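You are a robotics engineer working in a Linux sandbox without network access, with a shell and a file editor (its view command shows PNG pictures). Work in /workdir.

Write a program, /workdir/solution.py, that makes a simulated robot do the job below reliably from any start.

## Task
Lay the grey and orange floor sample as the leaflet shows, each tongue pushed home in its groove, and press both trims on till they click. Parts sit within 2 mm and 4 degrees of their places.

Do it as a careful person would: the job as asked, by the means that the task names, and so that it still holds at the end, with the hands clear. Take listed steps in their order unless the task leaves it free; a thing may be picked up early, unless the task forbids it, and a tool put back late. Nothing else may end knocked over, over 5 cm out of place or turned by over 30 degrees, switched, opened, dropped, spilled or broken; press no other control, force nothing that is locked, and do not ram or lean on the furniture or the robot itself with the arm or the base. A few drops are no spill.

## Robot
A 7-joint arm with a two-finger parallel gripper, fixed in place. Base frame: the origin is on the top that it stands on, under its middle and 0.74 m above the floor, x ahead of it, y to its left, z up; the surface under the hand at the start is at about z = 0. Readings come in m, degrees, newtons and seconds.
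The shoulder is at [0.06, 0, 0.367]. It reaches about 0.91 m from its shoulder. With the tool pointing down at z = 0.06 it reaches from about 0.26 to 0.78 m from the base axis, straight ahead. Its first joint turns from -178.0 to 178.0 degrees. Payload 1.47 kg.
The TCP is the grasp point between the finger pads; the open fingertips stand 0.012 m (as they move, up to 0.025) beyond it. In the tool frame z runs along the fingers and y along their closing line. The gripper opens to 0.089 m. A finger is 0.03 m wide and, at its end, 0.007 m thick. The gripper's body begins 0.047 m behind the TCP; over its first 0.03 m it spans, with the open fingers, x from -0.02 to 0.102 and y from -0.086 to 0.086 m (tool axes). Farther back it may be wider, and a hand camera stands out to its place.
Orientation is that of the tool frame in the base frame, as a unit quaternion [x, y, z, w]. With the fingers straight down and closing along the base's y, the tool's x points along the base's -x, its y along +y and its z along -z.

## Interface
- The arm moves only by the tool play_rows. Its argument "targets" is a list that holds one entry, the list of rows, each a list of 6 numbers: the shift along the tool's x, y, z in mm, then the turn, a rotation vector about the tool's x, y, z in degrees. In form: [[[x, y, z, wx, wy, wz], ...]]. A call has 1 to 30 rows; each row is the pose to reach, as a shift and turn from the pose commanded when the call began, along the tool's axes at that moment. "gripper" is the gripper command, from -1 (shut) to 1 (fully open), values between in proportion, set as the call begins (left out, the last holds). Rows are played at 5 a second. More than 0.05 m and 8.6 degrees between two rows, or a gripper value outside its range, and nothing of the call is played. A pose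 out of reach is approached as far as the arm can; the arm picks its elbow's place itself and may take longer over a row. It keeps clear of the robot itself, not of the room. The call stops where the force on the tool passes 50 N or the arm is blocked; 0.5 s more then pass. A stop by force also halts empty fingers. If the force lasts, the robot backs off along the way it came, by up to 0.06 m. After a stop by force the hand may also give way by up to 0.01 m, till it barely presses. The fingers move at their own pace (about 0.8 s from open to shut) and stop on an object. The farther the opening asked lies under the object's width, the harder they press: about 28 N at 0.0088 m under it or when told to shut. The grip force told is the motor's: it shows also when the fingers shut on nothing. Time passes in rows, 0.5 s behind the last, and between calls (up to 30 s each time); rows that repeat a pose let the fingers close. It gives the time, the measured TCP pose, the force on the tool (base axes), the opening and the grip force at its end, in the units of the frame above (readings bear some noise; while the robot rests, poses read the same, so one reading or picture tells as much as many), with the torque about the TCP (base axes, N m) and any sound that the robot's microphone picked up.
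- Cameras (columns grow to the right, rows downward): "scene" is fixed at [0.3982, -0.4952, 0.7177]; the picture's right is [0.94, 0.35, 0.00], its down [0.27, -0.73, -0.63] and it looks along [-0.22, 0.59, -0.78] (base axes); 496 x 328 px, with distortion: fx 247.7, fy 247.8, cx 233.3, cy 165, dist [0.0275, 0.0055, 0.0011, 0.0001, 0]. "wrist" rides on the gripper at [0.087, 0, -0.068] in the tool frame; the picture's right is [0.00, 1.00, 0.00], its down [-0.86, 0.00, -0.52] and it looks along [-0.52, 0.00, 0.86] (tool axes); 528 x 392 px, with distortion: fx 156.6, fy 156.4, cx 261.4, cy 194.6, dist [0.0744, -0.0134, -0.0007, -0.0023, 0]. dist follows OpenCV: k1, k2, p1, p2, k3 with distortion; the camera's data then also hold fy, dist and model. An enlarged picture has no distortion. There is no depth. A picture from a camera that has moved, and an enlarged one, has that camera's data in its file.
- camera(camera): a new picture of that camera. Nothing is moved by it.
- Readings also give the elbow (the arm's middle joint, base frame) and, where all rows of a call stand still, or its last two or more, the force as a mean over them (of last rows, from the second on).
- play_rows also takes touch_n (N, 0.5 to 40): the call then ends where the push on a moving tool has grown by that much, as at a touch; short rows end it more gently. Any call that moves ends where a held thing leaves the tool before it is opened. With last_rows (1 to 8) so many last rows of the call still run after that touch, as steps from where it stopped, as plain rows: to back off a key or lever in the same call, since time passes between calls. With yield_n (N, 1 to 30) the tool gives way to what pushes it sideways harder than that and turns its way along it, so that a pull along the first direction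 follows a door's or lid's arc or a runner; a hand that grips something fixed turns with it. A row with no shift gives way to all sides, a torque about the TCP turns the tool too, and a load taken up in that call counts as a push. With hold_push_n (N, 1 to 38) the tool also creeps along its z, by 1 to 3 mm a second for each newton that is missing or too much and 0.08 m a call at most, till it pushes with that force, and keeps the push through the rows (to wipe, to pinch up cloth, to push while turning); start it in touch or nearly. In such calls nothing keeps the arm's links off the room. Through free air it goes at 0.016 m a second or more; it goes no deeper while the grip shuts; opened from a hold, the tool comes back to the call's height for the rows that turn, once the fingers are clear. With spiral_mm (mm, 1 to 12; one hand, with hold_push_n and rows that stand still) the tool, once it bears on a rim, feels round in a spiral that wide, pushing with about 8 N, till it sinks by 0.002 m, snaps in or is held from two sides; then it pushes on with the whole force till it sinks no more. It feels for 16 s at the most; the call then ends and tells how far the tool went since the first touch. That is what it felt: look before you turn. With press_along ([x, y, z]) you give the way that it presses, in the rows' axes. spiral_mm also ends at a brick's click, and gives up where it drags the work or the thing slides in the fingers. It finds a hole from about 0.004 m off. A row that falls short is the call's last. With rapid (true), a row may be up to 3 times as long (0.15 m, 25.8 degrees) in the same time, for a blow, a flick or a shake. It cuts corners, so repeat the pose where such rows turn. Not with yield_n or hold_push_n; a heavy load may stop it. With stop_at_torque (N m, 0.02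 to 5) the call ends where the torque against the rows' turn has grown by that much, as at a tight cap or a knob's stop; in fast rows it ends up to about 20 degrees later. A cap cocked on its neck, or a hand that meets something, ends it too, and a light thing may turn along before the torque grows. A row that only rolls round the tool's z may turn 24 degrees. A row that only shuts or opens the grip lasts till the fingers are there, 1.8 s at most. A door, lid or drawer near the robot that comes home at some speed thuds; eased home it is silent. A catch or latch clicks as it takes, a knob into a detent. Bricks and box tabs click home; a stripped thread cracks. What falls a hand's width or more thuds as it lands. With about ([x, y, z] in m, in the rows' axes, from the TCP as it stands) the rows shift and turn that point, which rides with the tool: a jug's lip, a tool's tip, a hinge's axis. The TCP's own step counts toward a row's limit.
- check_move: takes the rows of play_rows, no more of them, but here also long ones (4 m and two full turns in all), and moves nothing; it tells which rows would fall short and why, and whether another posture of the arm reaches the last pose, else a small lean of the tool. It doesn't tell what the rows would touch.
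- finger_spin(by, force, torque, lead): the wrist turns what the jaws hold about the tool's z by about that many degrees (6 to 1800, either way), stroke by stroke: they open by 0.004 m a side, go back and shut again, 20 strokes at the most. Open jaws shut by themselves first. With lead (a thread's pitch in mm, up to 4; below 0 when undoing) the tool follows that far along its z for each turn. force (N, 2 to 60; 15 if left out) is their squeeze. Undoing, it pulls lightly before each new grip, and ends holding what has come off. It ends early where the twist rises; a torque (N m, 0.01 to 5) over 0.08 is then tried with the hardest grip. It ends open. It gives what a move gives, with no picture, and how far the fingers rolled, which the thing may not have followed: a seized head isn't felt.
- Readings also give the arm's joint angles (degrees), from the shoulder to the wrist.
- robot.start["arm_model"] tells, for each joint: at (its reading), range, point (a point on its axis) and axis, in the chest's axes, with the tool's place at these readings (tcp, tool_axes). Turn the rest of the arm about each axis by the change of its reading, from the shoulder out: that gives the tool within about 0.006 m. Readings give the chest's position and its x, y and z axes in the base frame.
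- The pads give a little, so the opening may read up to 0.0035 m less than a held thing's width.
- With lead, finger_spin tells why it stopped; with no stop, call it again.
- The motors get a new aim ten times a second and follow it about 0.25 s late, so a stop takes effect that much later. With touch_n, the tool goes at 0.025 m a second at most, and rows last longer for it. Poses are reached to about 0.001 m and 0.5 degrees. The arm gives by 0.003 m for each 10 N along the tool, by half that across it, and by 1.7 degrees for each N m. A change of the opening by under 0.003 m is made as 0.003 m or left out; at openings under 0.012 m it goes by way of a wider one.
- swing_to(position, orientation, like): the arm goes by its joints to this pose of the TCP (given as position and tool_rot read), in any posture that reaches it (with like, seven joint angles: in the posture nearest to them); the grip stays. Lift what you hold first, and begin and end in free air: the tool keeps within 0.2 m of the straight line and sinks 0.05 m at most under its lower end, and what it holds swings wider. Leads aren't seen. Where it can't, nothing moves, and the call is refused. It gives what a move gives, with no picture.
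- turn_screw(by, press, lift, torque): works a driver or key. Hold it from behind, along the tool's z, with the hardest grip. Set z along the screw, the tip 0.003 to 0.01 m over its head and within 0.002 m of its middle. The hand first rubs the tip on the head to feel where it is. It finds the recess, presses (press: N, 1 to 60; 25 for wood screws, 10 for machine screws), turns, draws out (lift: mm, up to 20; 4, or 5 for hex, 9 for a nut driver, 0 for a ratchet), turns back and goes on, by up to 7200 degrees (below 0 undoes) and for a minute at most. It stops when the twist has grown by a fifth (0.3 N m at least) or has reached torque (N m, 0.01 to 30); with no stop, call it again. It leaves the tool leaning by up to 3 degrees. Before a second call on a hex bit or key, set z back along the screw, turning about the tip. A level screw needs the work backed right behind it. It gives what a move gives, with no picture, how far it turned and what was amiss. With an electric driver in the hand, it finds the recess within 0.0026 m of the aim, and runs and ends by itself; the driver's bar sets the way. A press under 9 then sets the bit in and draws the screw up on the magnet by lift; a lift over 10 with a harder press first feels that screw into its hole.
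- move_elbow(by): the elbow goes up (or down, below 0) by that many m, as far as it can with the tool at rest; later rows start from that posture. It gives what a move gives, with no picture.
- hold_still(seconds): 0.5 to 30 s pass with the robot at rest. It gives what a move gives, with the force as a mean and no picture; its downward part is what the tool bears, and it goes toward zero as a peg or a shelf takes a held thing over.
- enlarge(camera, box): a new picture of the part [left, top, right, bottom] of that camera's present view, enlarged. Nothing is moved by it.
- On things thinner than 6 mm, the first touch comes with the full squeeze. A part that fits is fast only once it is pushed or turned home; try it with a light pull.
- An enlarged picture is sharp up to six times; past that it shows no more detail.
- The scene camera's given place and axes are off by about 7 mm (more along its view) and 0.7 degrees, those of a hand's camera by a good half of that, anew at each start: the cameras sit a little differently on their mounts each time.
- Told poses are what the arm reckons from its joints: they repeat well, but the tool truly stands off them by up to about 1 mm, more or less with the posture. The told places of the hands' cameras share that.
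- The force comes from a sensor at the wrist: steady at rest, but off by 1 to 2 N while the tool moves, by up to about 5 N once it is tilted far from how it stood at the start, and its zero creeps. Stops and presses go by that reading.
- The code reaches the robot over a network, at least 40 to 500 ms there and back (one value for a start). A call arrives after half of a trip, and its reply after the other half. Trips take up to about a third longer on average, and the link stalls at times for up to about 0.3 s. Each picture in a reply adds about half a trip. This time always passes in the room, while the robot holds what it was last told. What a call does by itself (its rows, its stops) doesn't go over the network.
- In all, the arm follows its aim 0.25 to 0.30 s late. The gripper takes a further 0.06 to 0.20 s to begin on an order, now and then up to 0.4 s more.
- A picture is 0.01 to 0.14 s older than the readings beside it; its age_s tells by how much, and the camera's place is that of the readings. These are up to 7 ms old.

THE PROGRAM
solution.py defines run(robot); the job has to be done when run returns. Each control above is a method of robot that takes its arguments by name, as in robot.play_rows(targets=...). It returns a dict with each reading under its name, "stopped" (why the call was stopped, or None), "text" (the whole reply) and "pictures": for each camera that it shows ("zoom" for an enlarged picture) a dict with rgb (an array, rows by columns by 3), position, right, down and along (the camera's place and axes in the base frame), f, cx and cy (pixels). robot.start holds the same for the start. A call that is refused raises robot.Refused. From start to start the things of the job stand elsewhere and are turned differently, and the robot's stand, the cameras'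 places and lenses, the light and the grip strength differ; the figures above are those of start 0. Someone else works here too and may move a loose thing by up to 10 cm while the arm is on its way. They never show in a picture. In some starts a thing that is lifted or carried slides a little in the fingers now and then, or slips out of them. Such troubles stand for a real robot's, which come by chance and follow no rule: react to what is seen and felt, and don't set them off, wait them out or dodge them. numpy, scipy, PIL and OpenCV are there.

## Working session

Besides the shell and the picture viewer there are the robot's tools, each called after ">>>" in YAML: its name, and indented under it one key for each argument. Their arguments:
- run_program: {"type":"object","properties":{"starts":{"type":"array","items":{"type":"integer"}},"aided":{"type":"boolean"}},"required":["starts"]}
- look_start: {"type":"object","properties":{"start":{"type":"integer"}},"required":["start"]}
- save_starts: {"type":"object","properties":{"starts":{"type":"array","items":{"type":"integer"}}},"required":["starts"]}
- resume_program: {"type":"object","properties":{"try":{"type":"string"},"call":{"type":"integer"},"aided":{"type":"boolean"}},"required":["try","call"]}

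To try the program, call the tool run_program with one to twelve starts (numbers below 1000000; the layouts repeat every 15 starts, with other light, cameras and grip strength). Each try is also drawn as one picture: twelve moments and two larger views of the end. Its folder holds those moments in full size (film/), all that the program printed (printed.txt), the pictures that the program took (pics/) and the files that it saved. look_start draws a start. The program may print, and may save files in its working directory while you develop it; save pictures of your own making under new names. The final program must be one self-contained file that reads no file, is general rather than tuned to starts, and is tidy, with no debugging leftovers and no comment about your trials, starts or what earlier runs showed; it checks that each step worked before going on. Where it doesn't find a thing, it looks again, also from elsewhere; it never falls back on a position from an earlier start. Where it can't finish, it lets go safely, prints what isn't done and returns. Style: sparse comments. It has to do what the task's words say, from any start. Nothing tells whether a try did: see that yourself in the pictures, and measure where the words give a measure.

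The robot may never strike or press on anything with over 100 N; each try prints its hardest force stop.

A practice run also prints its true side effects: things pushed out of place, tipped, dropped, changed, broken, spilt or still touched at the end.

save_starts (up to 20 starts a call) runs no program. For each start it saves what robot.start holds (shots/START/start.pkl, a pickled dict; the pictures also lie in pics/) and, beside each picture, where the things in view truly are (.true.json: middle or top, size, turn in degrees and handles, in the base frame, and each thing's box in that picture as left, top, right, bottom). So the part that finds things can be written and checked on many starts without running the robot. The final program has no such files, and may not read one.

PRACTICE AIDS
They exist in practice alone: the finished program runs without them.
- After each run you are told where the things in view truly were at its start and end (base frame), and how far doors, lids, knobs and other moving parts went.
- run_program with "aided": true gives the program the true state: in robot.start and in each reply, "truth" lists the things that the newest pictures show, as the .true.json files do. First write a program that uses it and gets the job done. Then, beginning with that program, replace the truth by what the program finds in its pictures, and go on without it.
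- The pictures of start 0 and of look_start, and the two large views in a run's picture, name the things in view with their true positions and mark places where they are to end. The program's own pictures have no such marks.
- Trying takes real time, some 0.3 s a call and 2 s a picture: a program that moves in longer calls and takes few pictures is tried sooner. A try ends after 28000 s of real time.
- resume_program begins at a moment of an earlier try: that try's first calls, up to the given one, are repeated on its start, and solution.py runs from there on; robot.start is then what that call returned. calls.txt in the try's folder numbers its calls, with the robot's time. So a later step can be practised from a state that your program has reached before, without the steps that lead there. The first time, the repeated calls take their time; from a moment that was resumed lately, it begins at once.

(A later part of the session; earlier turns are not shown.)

View /workdir/v/all_scene.png

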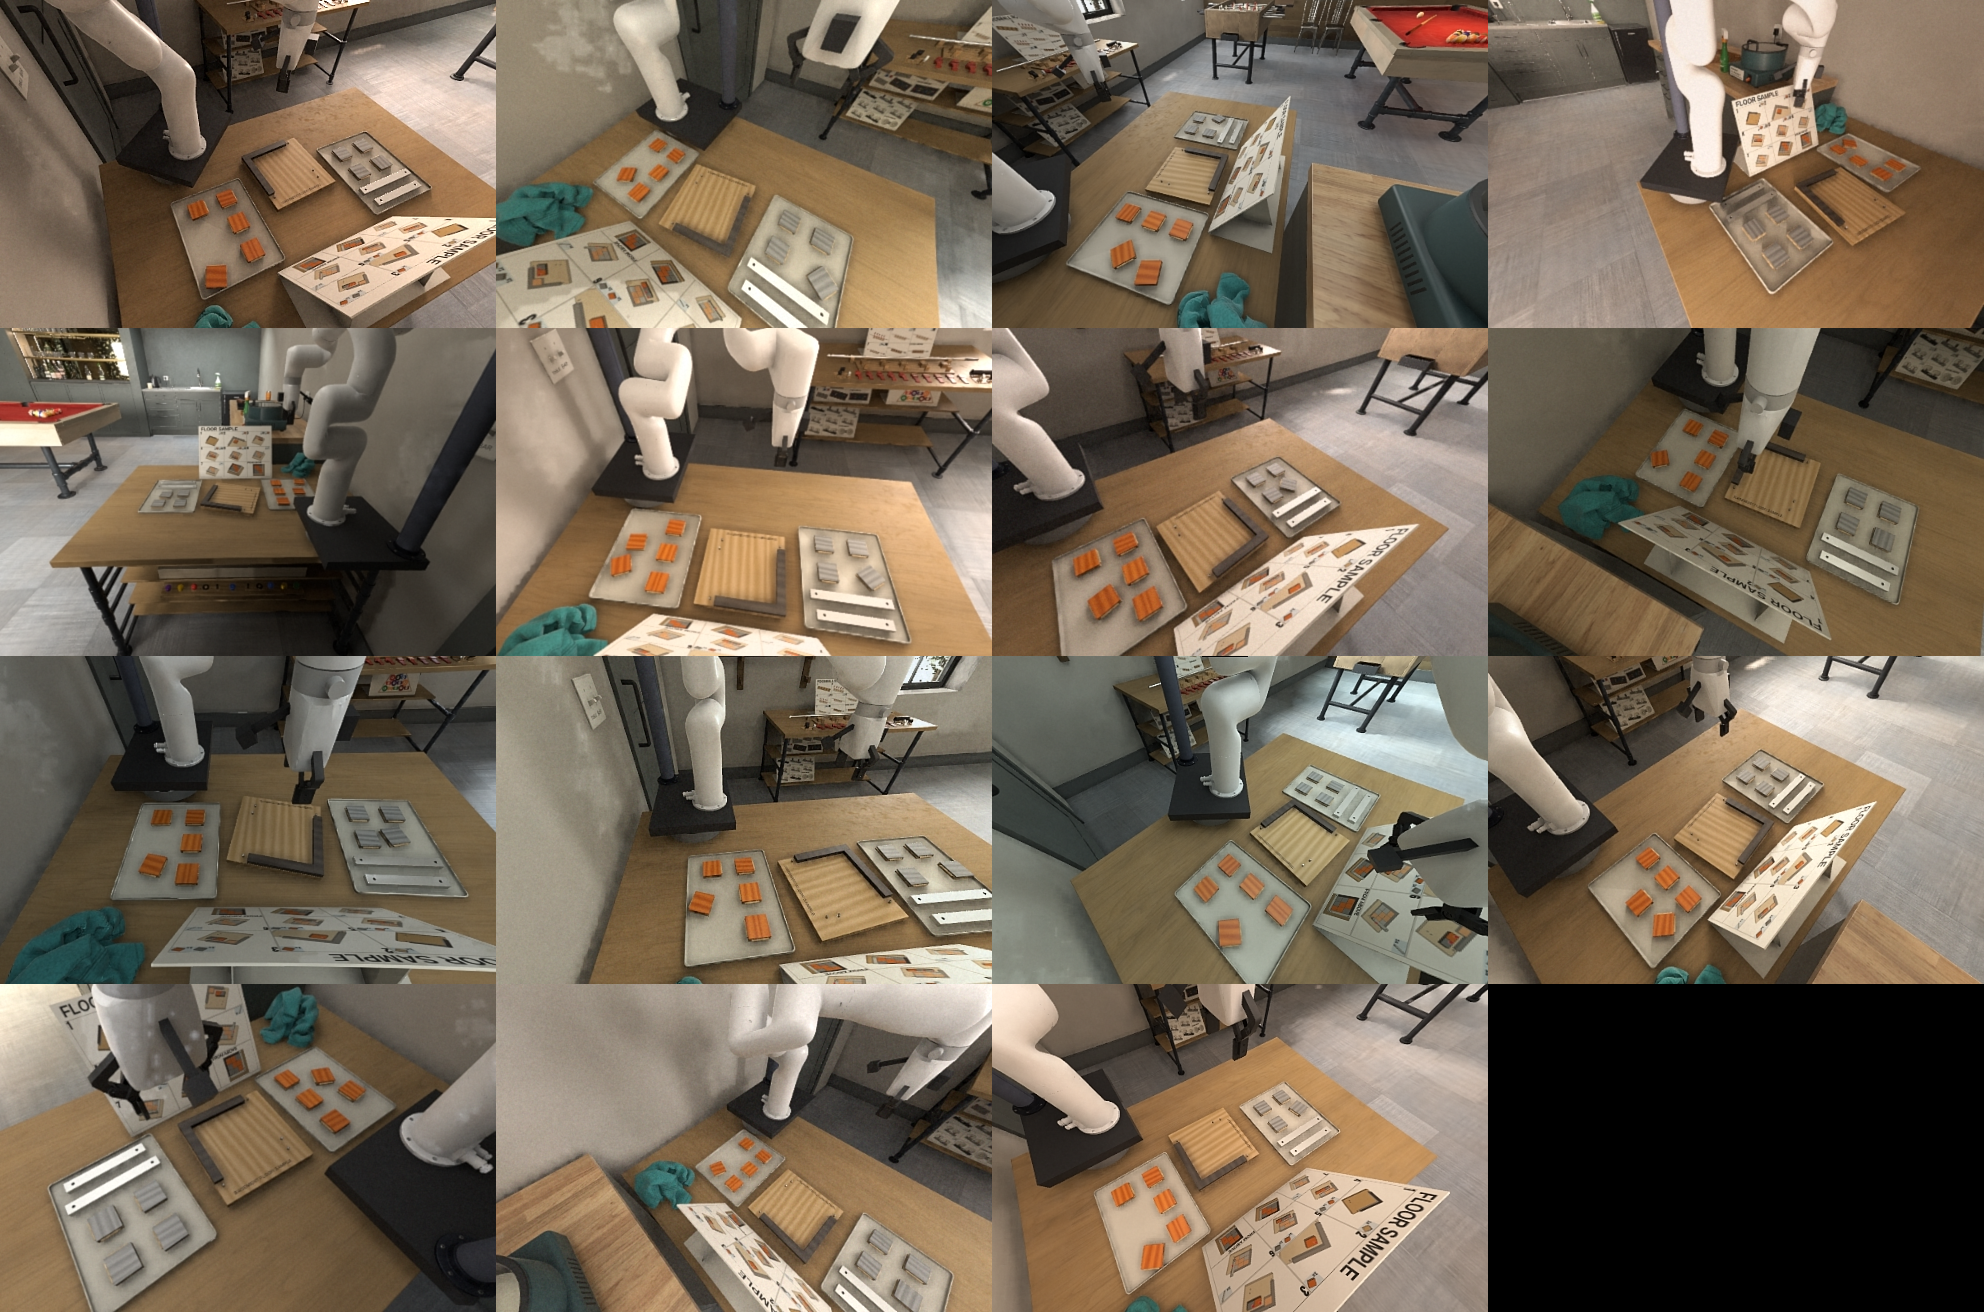

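View /workdir/v/all_wrist.png

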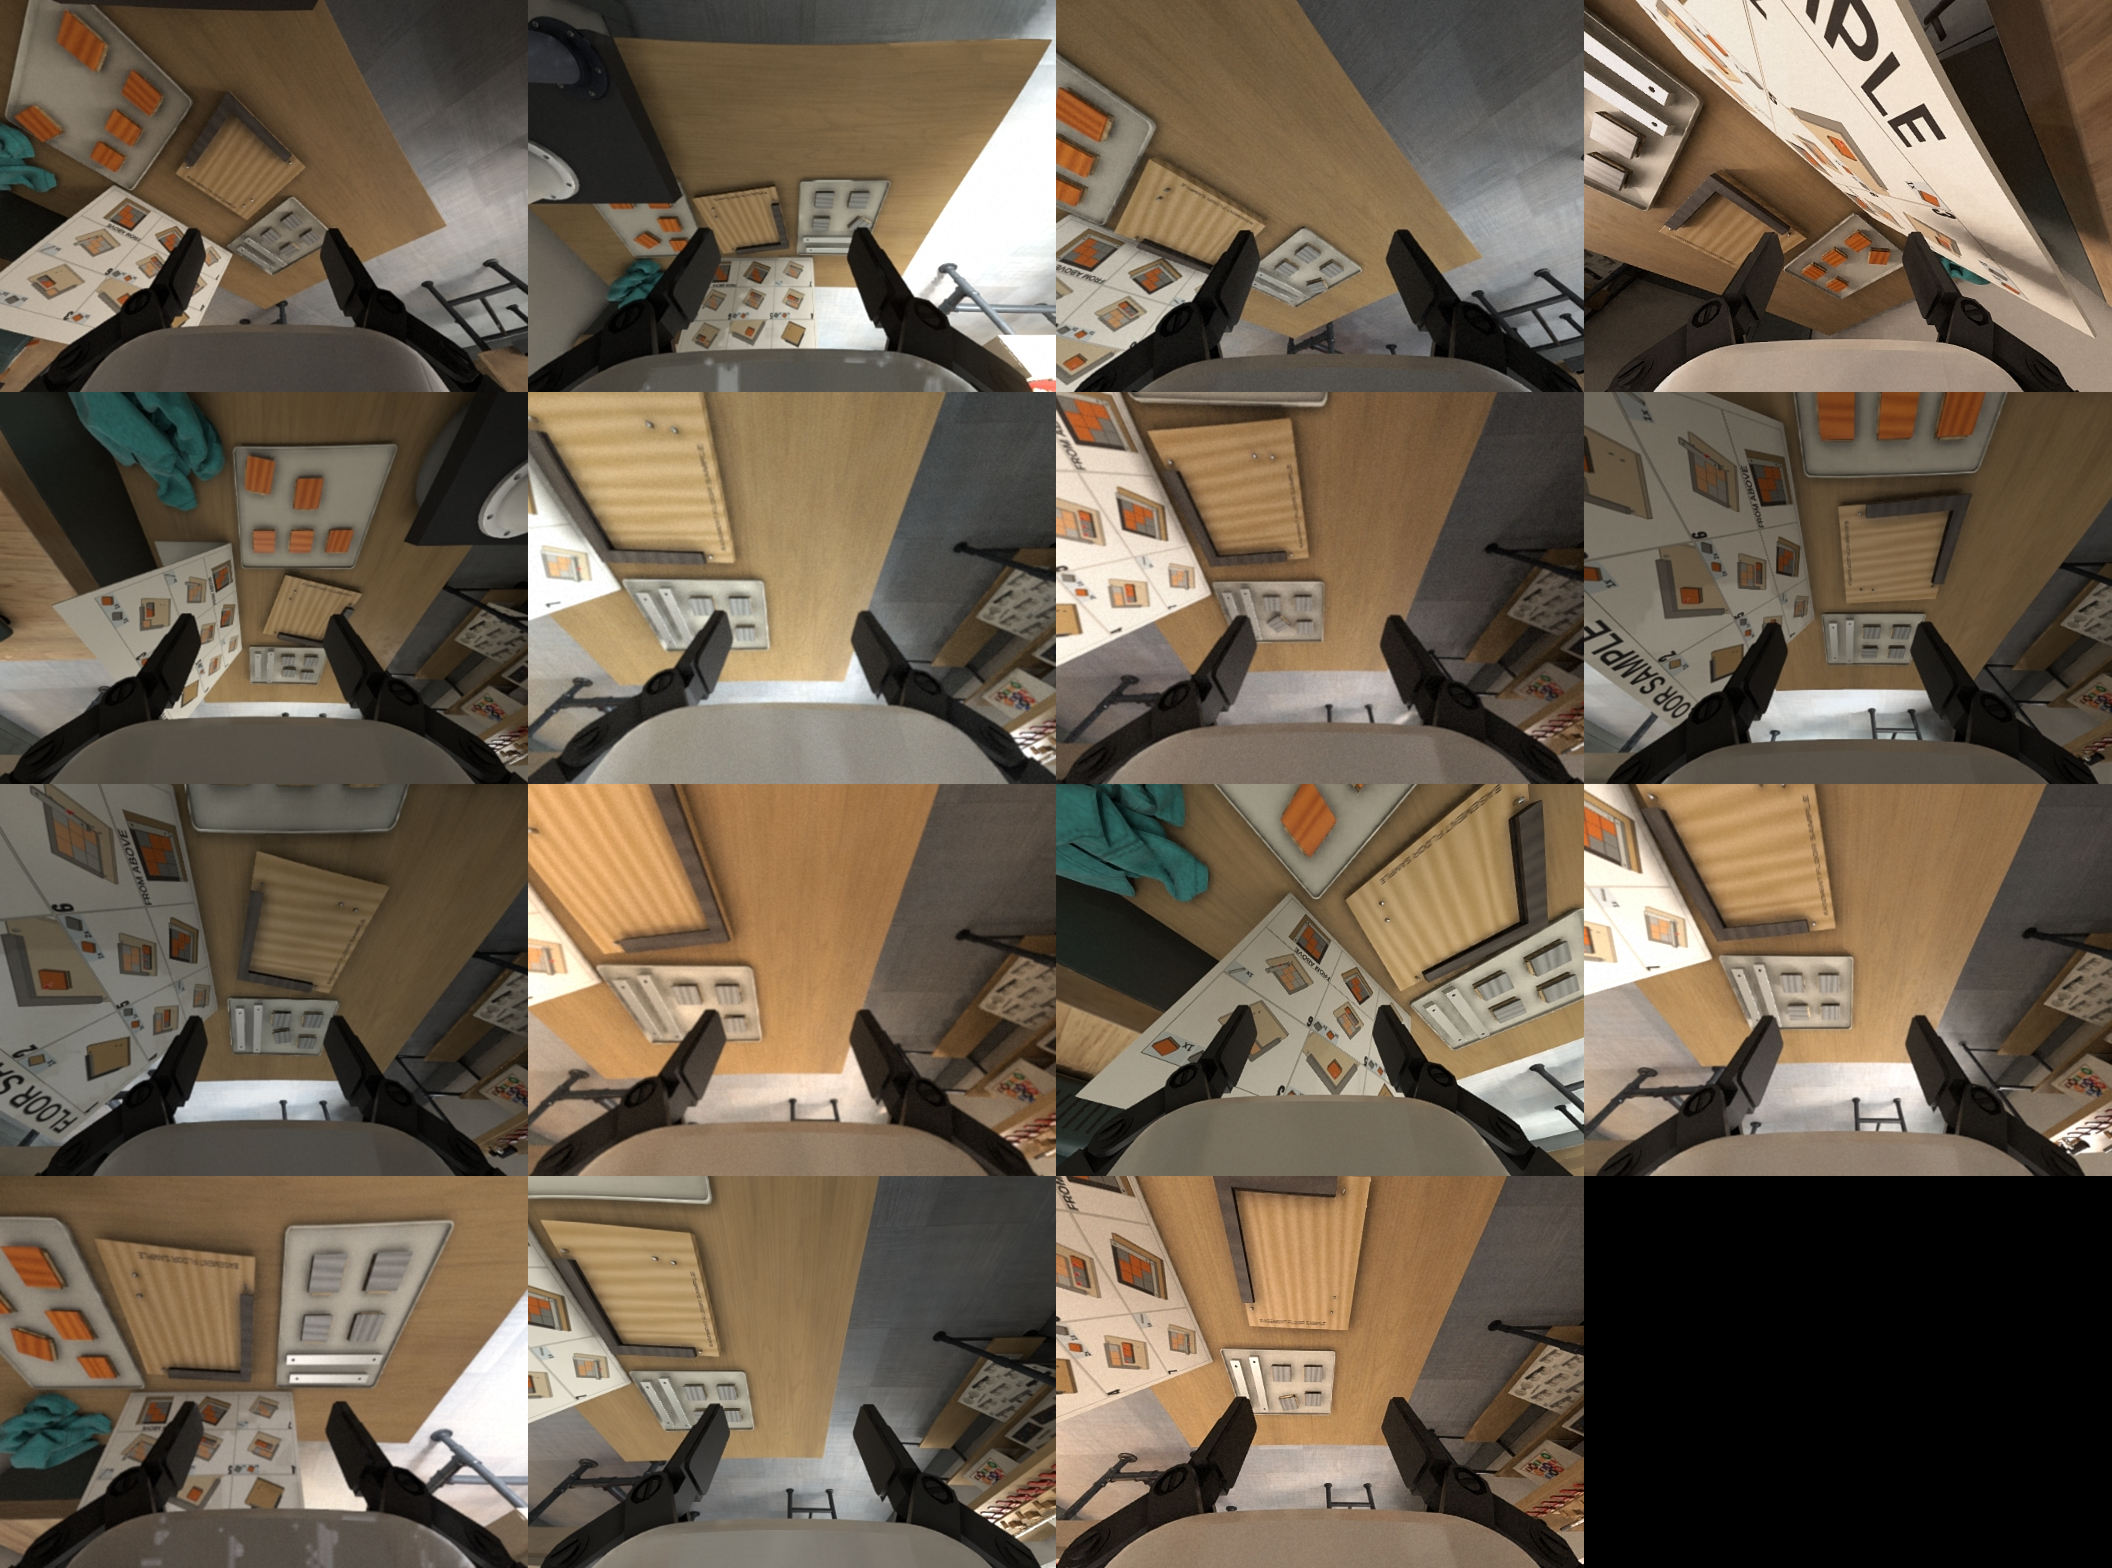

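```bash
cd /workdir; python3 -c "
import json,pickle
for i in range(15):
    seen={}
    for c in ['scene','wrist']:
        for o in json.load(open(f'shots/{i}/pics/000_{c}.true.json'))['things']:
            seen[(o['name'],str(o.get('centre',o.get('top'))))]=o
    d=pickle.load(open(f'shots/{i}/start.pkl','rb'))
    print(i, d['pictures']['scene']['position'], 'tcp',d['position'],d['tool_rot'],d['joint angles'])
    for o in seen.values():
        if 'size' in o: print('   ',o['name'],o['centre'],o['yaw'], o['size'] if 'floor block' not in o['name'] and 'trim' not in o['name'] else '')
        else: print('   ',o)
"
```

```text
0 [ 0.3982 -0.4952  0.7177] tcp [0.3293, 0.1456, 0.3341] [0.0, 1.0, 0.0, 0.0] [56.4, -36.3, -23.7, 145.3, -14.8, 69.3, -137.7]
    sample board [0.398, 0.088, 0.017] 48.0 [0.24, 0.24, 0.034]
    orange floor block [0.241, -0.097, 0.011] -135.0 
    orange floor block [0.168, -0.165, 0.011] -45.0 
    grey floor block [0.651, 0.314, 0.011] -135.0 
    grey floor block [0.58, 0.243, 0.011] -135.0 
    orange floor block [0.304, -0.165, 0.011] 135.0 
    orange floor block [0.299, -0.33, 0.011] 23.0 
    grey floor block [0.714, 0.25, 0.011] -45.0 
    grey floor block [0.646, 0.177, 0.011] -135.0 
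    orange floor block [0.37, -0.231, 0.011] 135.0 
    long edge trim [0.728, 0.163, 0.011] -135.0 
    short edge trim [0.765, 0.126, 0.011] -45.0 
1 [0.3963 0.4977 0.5571] tcp [0.0136, 0.4711, 0.3417] [0.0, 1.0, 0.0, 0.0] [89.9, 0.3, 5.8, 114.2, 0.0, 65.6, -84.4]
    sample board [0.276, 0.337, 0.017] -80.0 [0.24, 0.24, 0.034]
    orange floor block [0.189, 0.102, 0.011] -90.0 
    orange floor block [0.185, 0.002, 0.011] 0.0 
    grey floor block [0.189, 0.682, 0.011] -90.0 
    grey floor block [0.189, 0.582, 0.011] -90.0 
    orange floor block [0.282, 0.098, 0.011] 180.0 
    orange floor block [0.35, 0.004, 0.011] -149.0 
    grey floor block [0.286, 0.708, 0.011] -32.0 
    grey floor block [0.282, 0.582, 0.011] -90.0 
    orange floor block [0.375, 0.098, 0.011] 180.0 
    long edge trim [0.35, 0.63, 0.011] -90.0 
    short edge trim [0.402, 0.63, 0.011] 0.0 
2 [ 0.4026 -0.4948  0.5583] tcp [0.3233, 0.3088, 0.2465] [0.0, 1.0, 0.0, 0.0] [43.9, -5.8, 5.6, 137.5, 0.7, 48.2, -131.1]
    sample board [0.508, 0.01, 0.017] -133.0 [0.24, 0.24, 0.034]
    orange floor block [0.276, -0.061, 0.011] -135.0 
    orange floor block [0.242, -0.188, 0.011] 94.0 
    grey floor block [0.686, 0.349, 0.011] -135.0 
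    grey floor block [0.615, 0.278, 0.011] -135.0 
    orange floor block [0.339, -0.13, 0.011] 135.0 
    orange floor block [0.294, -0.264, 0.011] -28.0 
    grey floor block [0.774, 0.307, 0.011] -67.0 
    grey floor block [0.681, 0.212, 0.011] -135.0 
    orange floor block [0.405, -0.195, 0.011] 135.0 
    long edge trim [0.764, 0.198, 0.011] -135.0 
    short edge trim [0.8, 0.162, 0.011] -45.0 
3 [ 0.2187 -0.4941  0.5586] tcp [0.3438, 0.2988, 0.2482] [0.0, 1.0, 0.0, 0.0] [40.7, -4.8, 5.7, 136.2, 0.6, 48.6, -134.1]
    sample board [0.549, 0.031, 0.017] 40.0 [0.24, 0.24, 0.034]
    orange floor block [0.714, 0.203, 0.011] 45.0 
    orange floor block [0.787, 0.271, 0.011] 135.0 
    grey floor block [0.313, -0.225, 0.011] 46.0 
    grey floor block [0.383, -0.153, 0.011] 46.0 
    orange floor block [0.651, 0.271, 0.011] -45.0 
    orange floor block [0.648, 0.397, 0.011] 175.0 
    grey floor block [0.249, -0.163, 0.011] 136.0 
    grey floor block [0.317, -0.089, 0.011] 46.0 
    orange floor block [0.585, 0.337, 0.011] -45.0 
    long edge trim [0.234, -0.076, 0.011] 46.0 
    short edge trim [0.197, -0.039, 0.011] 136.0 
    floor sample leaflet [0.29, 0.29, 0.133] 45.0 [0.42, 0.193, 0.265]
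    block tray [0.686, 0.304, 0.006] 45.0 [0.25, 0.31, 0.012]
    {'name': 'teal t-shirt', 'centre': [0.58, 0.606, 0.035], 'corners': [[0.505, 0.507, 0.005], [0.64, 0.504, 0.003], [0.604, 0.704, 0.06], [0.513, 0.677, 0.031]], 'top_z': 0.103, 'own_corners': [[0.605, 0.666, 0.001], [0.602, 0.597, 0.001], [0.497, 0.539, 0.001], [0.535, 0.617, 0.001]], 'lies_open': 0.17, 'neck': [0.553, 0.611, 0.077], 'box': [348, 250, 407, 285]}
4 [0.3999 0.6429 0.5601] tcp [0.1252, -0.43, 0.345] [0.0, 1.0, -0.001, 0.001] [-84.2, -7.3, 2.7, 122.0, 0.4, 65.3, 98.3]
    sample board [0.388, -0.278, 0.017] -105.0 [0.24, 0.24, 0.034]
    orange floor block [0.152, -0.239, 0.011] 180.0 
    orange floor block [0.02, -0.436, 0.011] 171.0 
    grey floor block [0.735, -0.23, 0.011] 180.0 
    grey floor block [0.635, -0.23, 0.011] 180.0 
    orange floor block [0.148, -0.332, 0.011] 90.0 
    orange floor block [0.052, -0.332, 0.011] 180.0 
    grey floor block [0.718, -0.311, 0.011] 175.0 
    grey floor block [0.634, -0.323, 0.011] 180.0 
    orange floor block [0.148, -0.425, 0.011] 90.0 
    long edge trim [0.682, -0.391, 0.011] 180.0 
    short edge trim [0.682, -0.443, 0.011] -90.0 
    block tray [0.1, -0.33, 0.006] 180.0 [0.25, 0.31, 0.012]
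    floor sample leaflet [0.367, -0.603, 0.133] -180.0 [0.42, 0.193, 0.265]
    {'name': 'teal t-shirt', 'centre': [-0.039, -0.619, 0.035], 'corners': [[0.084, -0.601, 0.005], [-0.009, -0.504, 0.003], [-0.125, -0.67, 0.06], [-0.042, -0.716, 0.031]], 'top_z': 0.103, 'own_corners': [[-0.099, -0.643, 0.001], [-0.048, -0.596, 0.001], [0.067, -0.63, 0.001], [-0.015, -0.658, 0.001]], 'lies_open': 0.17, 'neck': [-0.023, -0.64, 0.077], 'box': [63, -13, 225, 120]}
5 [ 0.3992 -0.6445  0.718 ] tcp [0.4591, -0.0599, 0.2632] [-0.001, 1.0, 0.001, 0.001] [-97.6, -53.5, 75.6, 132.2, 53.7, 75.5, 130.2]
    sample board [0.387, -0.3, 0.017] 179.0 [0.24, 0.24, 0.034]
    orange floor block [0.152, -0.189, 0.011] 180.0 
    orange floor block [0.042, -0.253, 0.011] 7.0 
    grey floor block [0.732, -0.189, 0.011] 180.0 
    grey floor block [0.632, -0.189, 0.011] 180.0 
    orange floor block [0.148, -0.282, 0.011] 90.0 
    orange floor block [0.027, -0.338, 0.011] 115.0 
    grey floor block [0.749, -0.281, 0.011] -144.0 
    grey floor block [0.632, -0.282, 0.011] 180.0 
    orange floor block [0.148, -0.375, 0.011] 90.0 
    long edge trim [0.68, -0.35, 0.011] 180.0 
    short edge trim [0.68, -0.402, 0.011] -90.0 
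    trim tray [0.68, -0.28, 0.006] 180.0 
6 [ 0.2231 -0.6454  0.558 ] tcp [0.4212, -0.1906, 0.3301] [0.003, 1.0, 0.002, 0.0] [-50.7, -12.4, 21.4, 128.6, 5.3, 63.1, 148.1]
    sample board [0.371, -0.345, 0.017] -175.0 [0.24, 0.24, 0.034]
    orange floor block [0.152, -0.239, 0.011] 180.0 
    orange floor block [0.052, -0.235, 0.011] -90.0 
    grey floor block [0.732, -0.239, 0.011] 180.0 
    grey floor block [0.632, -0.239, 0.011] 180.0 
    orange floor block [0.148, -0.332, 0.011] 90.0 
    orange floor block [0.067, -0.364, 0.011] 102.0 
    grey floor block [0.714, -0.322, 0.011] -54.0 
    grey floor block [0.632, -0.332, 0.011] 180.0 
    orange floor block [0.148, -0.425, 0.011] 90.0 
    long edge trim [0.68, -0.4, 0.011] 180.0 
    short edge trim [0.68, -0.452, 0.011] -90.0 
    trim tray [0.68, -0.33, 0.006] 180.0 
7 [ 0.3974 -0.6449  0.7111] tcp [0.3293, -0.3587, 0.3038] [0.0, 1.0, 0.0, 0.0] [-54.7, -2.5, 1.6, 123.7, 0.1, 58.8, 126.8]
    sample board [0.382, -0.248, 0.017] 4.0 [0.24, 0.24, 0.034]
    orange floor block [0.152, -0.189, 0.011] 180.0 
    orange floor block [0.052, -0.185, 0.011] -90.0 
    grey floor block [0.732, -0.189, 0.011] 180.0 
    grey floor block [0.632, -0.189, 0.011] 180.0 
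    orange floor block [0.148, -0.282, 0.011] 90.0 
    orange floor block [0.016, -0.35, 0.011] 130.0 
    grey floor block [0.732, -0.278, 0.011] -90.0 
    grey floor block [0.632, -0.282, 0.011] 180.0 
    orange floor block [0.148, -0.375, 0.011] 90.0 
    long edge trim [0.68, -0.35, 0.011] 180.0 
    short edge trim [0.68, -0.402, 0.011] -90.0 
    floor sample leaflet [0.367, -0.555, 0.133] -180.0 [0.42, 0.193, 0.265]
    block tray [0.1, -0.28, 0.006] 180.0 [0.25, 0.31, 0.012]
8 [ 0.22   -0.6449  0.5577] tcp [0.3286, -0.3268, 0.2814] [0.0, 1.0, 0.0, 0.0] [-53.2, -5.7, 2.6, 131.1, 0.3, 54.6, 129.2]
    sample board [0.339, -0.245, 0.017] 168.0 [0.24, 0.24, 0.034]
    orange floor block [0.102, -0.189, 0.011] 180.0 
    orange floor block [0.002, -0.185, 0.011] -90.0 
    grey floor block [0.689, -0.18, 0.011] 178.0 
    grey floor block [0.589, -0.177, 0.011] 178.0 
    orange floor block [0.098, -0.282, 0.011] 90.0 
    orange floor block [0.01, -0.349, 0.011] 167.0 
    grey floor block [0.662, -0.261, 0.011] -169.0 
    grey floor block [0.586, -0.27, 0.011] 178.0 
    orange floor block [0.098, -0.375, 0.011] 90.0 
    long edge trim [0.632, -0.34, 0.011] 178.0 
    short edge trim [0.63, -0.392, 0.011] -92.0 
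    floor sample leaflet [0.34, -0.55, 0.133] 180.0 [0.42, 0.193, 0.265]
    block tray [0.05, -0.28, 0.006] 180.0 [0.25, 0.31, 0.012]
    trim tray [0.634, -0.27, 0.006] 178.0 
9 [ 0.0508 -0.6439  0.5587] tcp [0.4837, -0.0939, 0.2495] [0.0, 1.0, 0.001, 0.001] [-14.3, -1.0, 1.8, 131.7, 0.1, 49.3, 167.4]
    sample board [0.391, -0.338, 0.017] -82.0 [0.24, 0.24, 0.034]
    orange floor block [0.152, -0.239, 0.011] 180.0 
    orange floor block [0.052, -0.235, 0.011] -90.0 
    grey floor block [0.732, -0.239, 0.011] 180.0 
    grey floor block [0.632, -0.239, 0.011] 180.0 
    orange floor block [0.148, -0.332, 0.011] 90.0 
    orange floor block [0.016, -0.343, 0.011] -20.0 
    grey floor block [0.773, -0.318, 0.011] 0.0 
    grey floor block [0.632, -0.332, 0.011] 180.0 
    orange floor block [0.148, -0.425, 0.011] 90.0 
    long edge trim [0.68, -0.4, 0.011] 180.0 
    short edge trim [0.68, -0.452, 0.011] -90.0 
    trim tray [0.68, -0.33, 0.006] 180.0 
10 [ 0.0502 -0.4951  0.5575] tcp [0.3483, -0.3954, 0.2476] [0.0, 1.0, 0.0, 0.0] [-49.1, 9.1, -5.0, 119.7, 1.0, 51.3, 125.4]
    sample board [0.308, -0.178, 0.017] -53.0 [0.24, 0.24, 0.034]
    orange floor block [0.064, -0.274, 0.011] -135.0 
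    orange floor block [-0.009, -0.342, 0.011] -45.0 
    grey floor block [0.474, 0.136, 0.011] -135.0 
    grey floor block [0.403, 0.066, 0.011] -135.0 
    orange floor block [0.127, -0.342, 0.011] 135.0 
    orange floor block [0.057, -0.454, 0.011] -177.0 
    grey floor block [0.537, 0.073, 0.011] -45.0 
    grey floor block [0.469, 0.0, 0.011] -135.0 
    orange floor block [0.193, -0.408, 0.011] 135.0 
    long edge trim [0.552, -0.014, 0.011] -135.0 
    short edge trim [0.588, -0.051, 0.011] -45.0 
    floor sample leaflet [0.492, -0.359, 0.133] -135.0 [0.42, 0.193, 0.265]
    block tray [0.092, -0.375, 0.006] -135.0 [0.25, 0.31, 0.012]
    {'name': 'teal t-shirt', 'centre': [0.198, -0.677, 0.035], 'corners': [[0.272, -0.578, 0.005], [0.138, -0.575, 0.003], [0.173, -0.774, 0.06], [0.265, -0.747, 0.031]], 'top_z': 0.103, 'own_corners': [[0.173, -0.737, 0.001], [0.175, -0.668, 0.001], [0.28, -0.61, 0.001], [0.243, -0.688, 0.001]], 'lies_open': 0.17, 'neck': [0.225, -0.681, 0.077], 'box': [-19, -11, 153, 118]}
11 [ 0.0534 -0.6469  0.7174] tcp [0.4973, -0.1947, 0.2935] [0.0, 1.0, 0.0, 0.0] [-12.9, 3.7, -11.3, 118.3, 0.9, 58.0, 155.4]
    sample board [0.383, -0.349, 0.017] -173.0 [0.24, 0.24, 0.034]
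    orange floor block [0.152, -0.239, 0.011] 180.0 
    orange floor block [0.061, -0.426, 0.011] -132.0 
    grey floor block [0.732, -0.239, 0.011] 180.0 
    grey floor block [0.632, -0.239, 0.011] 180.0 
    orange floor block [0.148, -0.332, 0.011] 90.0 
    orange floor block [0.052, -0.332, 0.011] 180.0 
    grey floor block [0.732, -0.328, 0.011] -90.0 
    grey floor block [0.632, -0.332, 0.011] 180.0 
    orange floor block [0.148, -0.425, 0.011] 90.0 
    long edge trim [0.68, -0.4, 0.011] 180.0 
    short edge trim [0.68, -0.452, 0.011] -90.0 
    trim tray [0.68, -0.33, 0.006] 180.0 
12 [0.0534 0.4976 0.5571] tcp [0.3203, 0.4194, 0.2716] [0.0, 1.0, -0.001, 0.0] [52.5, 7.9, 5.9, 116.8, -1.0, 55.4, -121.1]
    sample board [0.324, 0.279, 0.017] -94.0 [0.24, 0.24, 0.034]
    orange floor block [0.239, 0.052, 0.011] -90.0 
    orange floor block [0.282, -0.065, 0.011] 5.0 
    grey floor block [0.239, 0.632, 0.011] -90.0 
    grey floor block [0.239, 0.532, 0.011] -90.0 
    orange floor block [0.332, 0.048, 0.011] 180.0 
    orange floor block [0.371, -0.042, 0.011] -25.0 
    grey floor block [0.328, 0.632, 0.011] 0.0 
    grey floor block [0.332, 0.532, 0.011] -90.0 
    orange floor block [0.425, 0.048, 0.011] 180.0 
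    long edge trim [0.4, 0.58, 0.011] -90.0 
    short edge trim [0.452, 0.58, 0.011] 0.0 
    trim tray [0.33, 0.58, 0.006] -90.0 
    floor sample leaflet [0.6, 0.29, 0.133] -90.0 [0.42, 0.193, 0.265]
13 [ 0.3965 -0.6465  0.7175] tcp [0.4057, 0.0065, 0.3299] [0.001, 1.0, -0.001, 0.0] [77.1, -56.0, -57.4, 136.3, -44.6, 84.5, -138.6]
    sample board [0.379, -0.295, 0.017] 178.0 [0.24, 0.24, 0.034]
    orange floor block [0.152, -0.189, 0.011] 180.0 
    orange floor block [0.052, -0.185, 0.011] -90.0 
    grey floor block [0.732, -0.189, 0.011] 180.0 
    grey floor block [0.632, -0.189, 0.011] 180.0 
    orange floor block [0.148, -0.282, 0.011] 90.0 
    orange floor block [0.055, -0.37, 0.011] -109.0 
    grey floor block [0.732, -0.278, 0.011] -90.0 
    grey floor block [0.632, -0.282, 0.011] 180.0 
    orange floor block [0.148, -0.375, 0.011] 90.0 
    long edge trim [0.68, -0.35, 0.011] 180.0 
    short edge trim [0.68, -0.402, 0.011] -90.0 
14 [ 0.222  -0.4971  0.5566] tcp [0.4125, -0.2093, 0.3394] [0.0, 1.0, 0.0, 0.0] [-46.3, -12.2, 14.6, 127.4, 3.3, 64.5, 146.5]
    sample board [0.327, -0.251, 0.017] 88.0 [0.24, 0.24, 0.034]
    orange floor block [0.102, -0.239, 0.011] 180.0 
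    orange floor block [0.002, -0.235, 0.011] -90.0 
    grey floor block [0.687, -0.226, 0.011] 179.0 
    grey floor block [0.587, -0.225, 0.011] 179.0 
    orange floor block [0.098, -0.332, 0.011] 90.0 
    orange floor block [0.01, -0.445, 0.011] 60.0 
    grey floor block [0.7, -0.304, 0.011] 12.0 
    grey floor block [0.585, -0.318, 0.011] 179.0 
    orange floor block [0.098, -0.425, 0.011] 90.0 
    long edge trim [0.633, -0.387, 0.011] 179.0 
    short edge trim [0.632, -0.439, 0.011] -91.0 
    trim tray [0.634, -0.317, 0.006] 179.0 
```

>>> look_start:
  start: 3

```text
clock: 0.0
position: [0.3438, 0.2988, 0.2482]
tool_rot: [0.0, 1.0, 0.0, 0.0]
wrist_force: [0.0, 0.0, 0.0]
ft_torque: [0.0, 0.0, 0.0]
opening: 0.0889
finger_force: 0.2
joint angles: [40.7, -4.8, 5.7, 136.2, 0.6, 48.6, -134.1]
elbow: [0.078, 0.0221, 0.6629]
chest position: [-0.0001, 0.0, 0.3668]
chest axes: [[1.0, 0.0, 0.0], [0.0, 1.0, 0.0], [0.0, 0.0, 1.0]]
pictures: runs/002_start3/pics/000_scene.png, runs/002_start3/pics/000_wrist.png
```

```bash
cd /workdir; cat > solution.py <<'E'
import numpy as np
from PIL import Image
def run(robot):
    for i,b in enumerate([[238,80,338,185],[240,85,290,135],[285,85,335,135],[245,130,295,180],[285,125,335,175],[300,160,420,250],[215,180,350,300]]):
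        r=robot.enlarge(camera='scene',box=b)
        p=r['pictures']['zoom']
        print(r['text'],{k:(v if k!='rgb' else v.shape) for k,v in p.items()})
    print([m for m in dir(robot) if not m.startswith('_')])
    print(robot.start.keys())
    print(robot.start.get('truth'))
E
```

```text
(no output)
```

>>> run_program:
  starts: [3]
  aided: true

```text
start 3: the program ran to its end; ended at 2 s after 7 calls; force stops 0; side effects: none; picture: runs/003_start3/film.png
truly, at the start (base frame, m): sample board middle [0.549, 0.031, 0.017], turned 40.0 degrees; orange floor block middle [0.714, 0.203, 0.011], turned 45.0 degrees; orange floor block middle [0.787, 0.271, 0.011], turned 135.0 degrees; grey floor block middle [0.313, -0.225, 0.011], turned 46.0 degrees; grey floor block middle [0.383, -0.153, 0.011], turned 46.0 degrees; orange floor block middle [0.651, 0.271, 0.011], turned -45.0 degrees; orange floor block middle [0.648, 0.397, 0.011], turned 175.0 degrees; grey floor block middle [0.249, -0.163, 0.011], turned 136.0 degrees; grey floor block middle [0.317, -0.089, 0.011], turned 46.0 degrees; orange floor block middle [0.585, 0.337, 0.011], turned -45.0 degrees; long edge trim middle [0.234, -0.076, 0.011], turned 46.0 degrees; short edge trim middle [0.197, -0.039, 0.011], turned 136.0 degrees; floor sample leaflet middle [0.29, 0.29, 0.133], turned 45.0 degrees; block tray middle [0.686, 0.304, 0.006], turned 45.0 degrees; teal t-shirt middle [0.58, 0.606, 0.035], its own corners (two of the hem, then the upper outer ends) [[0.605, 0.666, 0.001], [0.602, 0.597, 0.001], [0.497, 0.539, 0.001], [0.535, 0.617, 0.001]], the middle of its top edge [0.553, 0.611, 0.077], 17% lying open
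truly, at the end (base frame, m): sample board middle [0.549, 0.031, 0.017], turned 40.0 degrees; orange floor block middle [0.714, 0.203, 0.011], turned 45.0 degrees; orange floor block middle [0.787, 0.271, 0.011], turned 135.0 degrees; grey floor block middle [0.313, -0.225, 0.011], turned 46.0 degrees; grey floor block middle [0.383, -0.153, 0.011], turned 46.0 degrees; orange floor block middle [0.651, 0.271, 0.011], turned -45.0 degrees; orange floor block middle [0.648, 0.397, 0.011], turned 175.0 degrees; grey floor block middle [0.249, -0.163, 0.011], turned 136.0 degrees; grey floor block middle [0.317, -0.089, 0.011], turned 46.0 degrees; orange floor block middle [0.585, 0.337, 0.011], turned -45.0 degrees; long edge trim middle [0.234, -0.076, 0.011], turned 46.0 degrees; short edge trim middle [0.197, -0.039, 0.011], turned 136.0 degrees; floor sample leaflet middle [0.29, 0.29, 0.133], turned 45.0 degrees; block tray middle [0.686, 0.304, 0.006], turned 45.0 degrees; teal t-shirt middle [0.58, 0.606, 0.035], its own corners (two of the hem, then the upper outer ends) [[0.605, 0.666, 0.001], [0.602, 0.597, 0.001], [0.497, 0.539, 0.001], [0.535, 0.617, 0.001]], the middle of its top edge [0.553, 0.611, 0.077], 17% lying open
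truly, parts that move: polisher switch turns from -24 (shut) to 24 (open) degrees: -24 at the start, -24 to -24 on the way, -24 at the end
'joint angles', 'elbow', 'chest position', 'chest axes', 'truth', 'pictures', 'arm_model'])
[{'name': 'sample board', 'centre': [0.549, 0.031, 0.017], 'size': [0.24, 0.24, 0.034], 'yaw': 40.0, 'tilt': 0, 'foot_top_z': [0.0, 0.034]}, {'name': 'orange floor block', 'centre': [0.714, 0.203, 0.011], 'size': [0.057, 0.057, 0.014], 'yaw': 45.0, 'tilt': 0, 'foot_top_z': [0.004, 0.018]}, {'name': 'orange floor block', 'centre': [0.787, 0.271, 0.011], 'size': [0.057, 0.057, 0.014], 'yaw': 135.0, 'tilt': 0, 'foot_top_z': [0.004, 0.018]}, {'name': 'grey floor block', 'centre': [0.313, -0.225, 0.011], 'size': [0.057, 0.057, 0.014], 'yaw': 46.0, 'tilt': 0, 'foot_top_z': [0.004, 0.018]}, {'name': 'grey floor block', 'centre': [0.383, -0.153, 0.011], 'size': [0.057, 0.057, 0.014], 'yaw': 46.0, 'tilt': 0, 'foot_top_z': [0.004, 0.018]}, {'name': 'orange floor block', 'centre': [0.651, 0.271, 0.011], 'size': [0.057, 0.057, 0.014], 'yaw': -45.0, 'tilt': 0, 'foot_top_z': [0.004, 0.018]}, {'name': 'orange floor block', 'centre': [0.648, 0.397, 0.011], 'size': [0.057, 0.057, 0.014], 'yaw': 175.0, 'tilt': 0, 'foot_top_z': [0.004, 0.018]}, {'name': 'grey floor block', 'centre': [0.249, -0.163, 0.011], 'size': [0.057, 0.057, 0.014], 'yaw': 136.0, 'tilt': 0, 'foot_top_z': [0.004, 0.018]}, {'name': 'grey floor block', 'centre': [0.317, -0.089, 0.011], 'size': [0.057, 0.057, 0.014], 'yaw': 46.0, 'tilt': 0, 'foot_top_z': [0.004, 0.018]}, {'name': 'orange floor block', 'centre': [0.585, 0.337, 0.011], 'size': [0.057, 0.057, 0.014], 'yaw': -45.0, 'tilt': 0, 'foot_top_z': [0.004, 0.018]}, {'name': 'long edge trim', 'centre': [0.234, -0.076, 0.011], 'size': [0.21, 0.024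, 0.014], 'yaw': 46.0, 'tilt': 0, 'foot_top_z': [0.004, 0.018]}, {'name': 'short edge trim', 'centre': [0.197, -0.039, 0.011], 'size': [0.024, 0.186, 0.014], 'yaw': 136.0, 'tilt': 0, 'foot_top_z': [0.004, 0.018]}, {'name': 'floor sample leaflet', 'centre': [0.29, 0.29, 0.133], 'size': [0.42, 0.193, 0.265], 'yaw': 45.0, 'tilt': 0, 'foot_top_z': [0.0, 0.265]}, {'name': 'block tray', 'centre': [0.686, 0.304, 0.006], 'size': [0.25, 0.31, 0.012], 'yaw': 45.0, 'tilt': 0, 'foot_top_z': [0.0, 0.012]}, {'name': 'teal t-shirt', 'centre': [0.58, 0.606, 0.035], 'corners': [[0.505, 0.507, 0.005], [0.64, 0.504, 0.003], [0.604, 0.704, 0.06], [0.513, 0.677, 0.031]], 'top_z': 0.103, 'own_corners': [[0.605, 0.666, 0.001], [0.602, 0.597, 0.001], [0.497, 0.539, 0.001], [0.535, 0.617, 0.001]], 'lies_open': 0.17, 'neck': [0.553, 0.611, 0.077]}]
```

View /workdir/runs/002_start3/pics/000_scene.png

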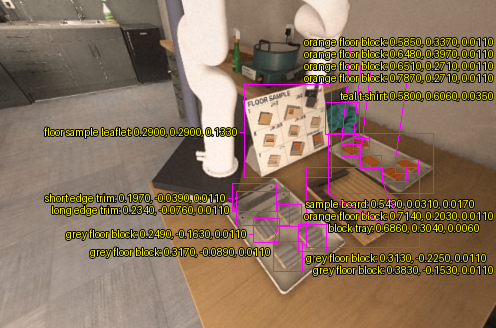

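```bash
cd /workdir; ls runs/003_start3/* ; head -c 1500 runs/003_start3/printed.txt; cat runs/003_start3/calls.txt
```

```text
runs/003_start3/calls.txt
runs/003_start3/film.png
runs/003_start3/printed.txt
runs/003_start3/solution.py

runs/003_start3/film:
00_0s.png
01_0s.png
02_0s.png
03_0s.png
04_0s.png
05_0s.png
06_2s.png
07_2s.png
08_2s.png
09_2s.png
10_2s.png
11_2s.png

runs/003_start3/pics:
000_scene.json
000_scene.png
000_wrist.json
000_wrist.png
001_zoom.json
001_zoom.png
002_zoom.json
002_zoom.png
003_zoom.json
003_zoom.png
004_zoom.json
004_zoom.png
005_zoom.json
005_zoom.png
006_zoom.json
006_zoom.png
007_zoom.json
007_zoom.png
3.10 times; it has an f, cx and cy of its own {'position': array([ 0.2187, -0.4941,  0.5586]), 'right': array([0.9737, 0.2278, 0.    ]), 'down': array([ 0.1533, -0.6552, -0.7397]), 'along': array([-0.1685,  0.7203, -0.6729]), 'f': 591.5, 'cx': 79.8, 'cy': 262.3, 'age_s': 0.038, 'rgb': (324, 496, 3)}
6.52 times; it has an f, cx and cy of its own {'position': array([ 0.2187, -0.4941,  0.5586]), 'right': array([0.9737, 0.2278, 0.    ]), 'down': array([ 0.1533, -0.6552, -0.7397]), 'along': array([-0.1685,  0.7203, -0.6729]), 'f': 1243.7, 'cx': 41.9, 'cy': 519.3, 'age_s': 0.018, 'rgb': (324, 496, 3)}
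6.52 times; it has an f, cx and cy of its own {'position': array([ 0.2187, -0.4941,  0.5586]), 'right': array([0.9737, 0.2278, 0.    ]), 'down': array([ 0.1533, -0.6552, -0.7397]), 'along': array([-0.1685,  0.7203, -0.6729]), 'f': 1243.7, 'cx': -248.2, 'cy': 518.2, 'age_s': 0.02, 'rgb': (324, 496, 3)}
6.50 times; it has an f, cx and cy of its own {'position': array([ 0.2187, -0.4941,  0.5586]), 'right': array([0.9737, 0.2278, 0.    ]), 'down': array([ 0.1533, -0.6552, -0.7397]), 'along': array([-0.1685,  0.7203, -0.6729]), 'f': 1239.7, 'cx': 10.0, 'cy': 227.0, 'age_s': 0.046, 'rgb': (324, 496, 3)}
6.51 times; it has an f, cx and cy of its own {'position': array([ 0.2187, -0.4941,  0.5586]), 'right': array([0.9737, 0.2278, 0.    ]), 'down': array([ 0.1533, -0.6552, -0.7397]), 'along': array([-0.1685,  0.7203, -0.6729]), 'f': 1241.7, 'cx': -248.2, 'cy': 259.4, 'age_s': 0.049, 'rgb': (321 0.1 s enlarge
2 0.4 s enlarge
3 0.7 s enlarge
4 0.9 s enlarge
5 1.2 s enlarge
6 1.5 s enlarge
7 1.7 s enlarge
```

```bash
cd /workdir; cat > mont.py <<'E'
import sys
from PIL import Image
def mont(files,out,cols=2,scale=2):
    ims=[Image.open(f).convert('RGB') for f in files]
    w=max(i.size[0] for i in ims);h=max(i.size[1] for i in ims)
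    w=int(w*scale);h=int(h*scale)
    M=Image.new('RGB',(w*cols,h*((len(ims)+cols-1)//cols)))
    for i,m in enumerate(ims): M.paste(m.resize((int(m.size[0]*scale),int(m.size[1]*scale)),Image.LANCZOS),((i%cols)*w,(i//cols)*h))
    M.save(out)
if __name__=='__main__':
    mont(sys.argv[4:],sys.argv[1],int(sys.argv[2]),float(sys.argv[3]))
E
python3 mont.py v/a.png 2 2 runs/003_start3/pics/00[2-7]_zoom.png
```

```text
(no output)
```

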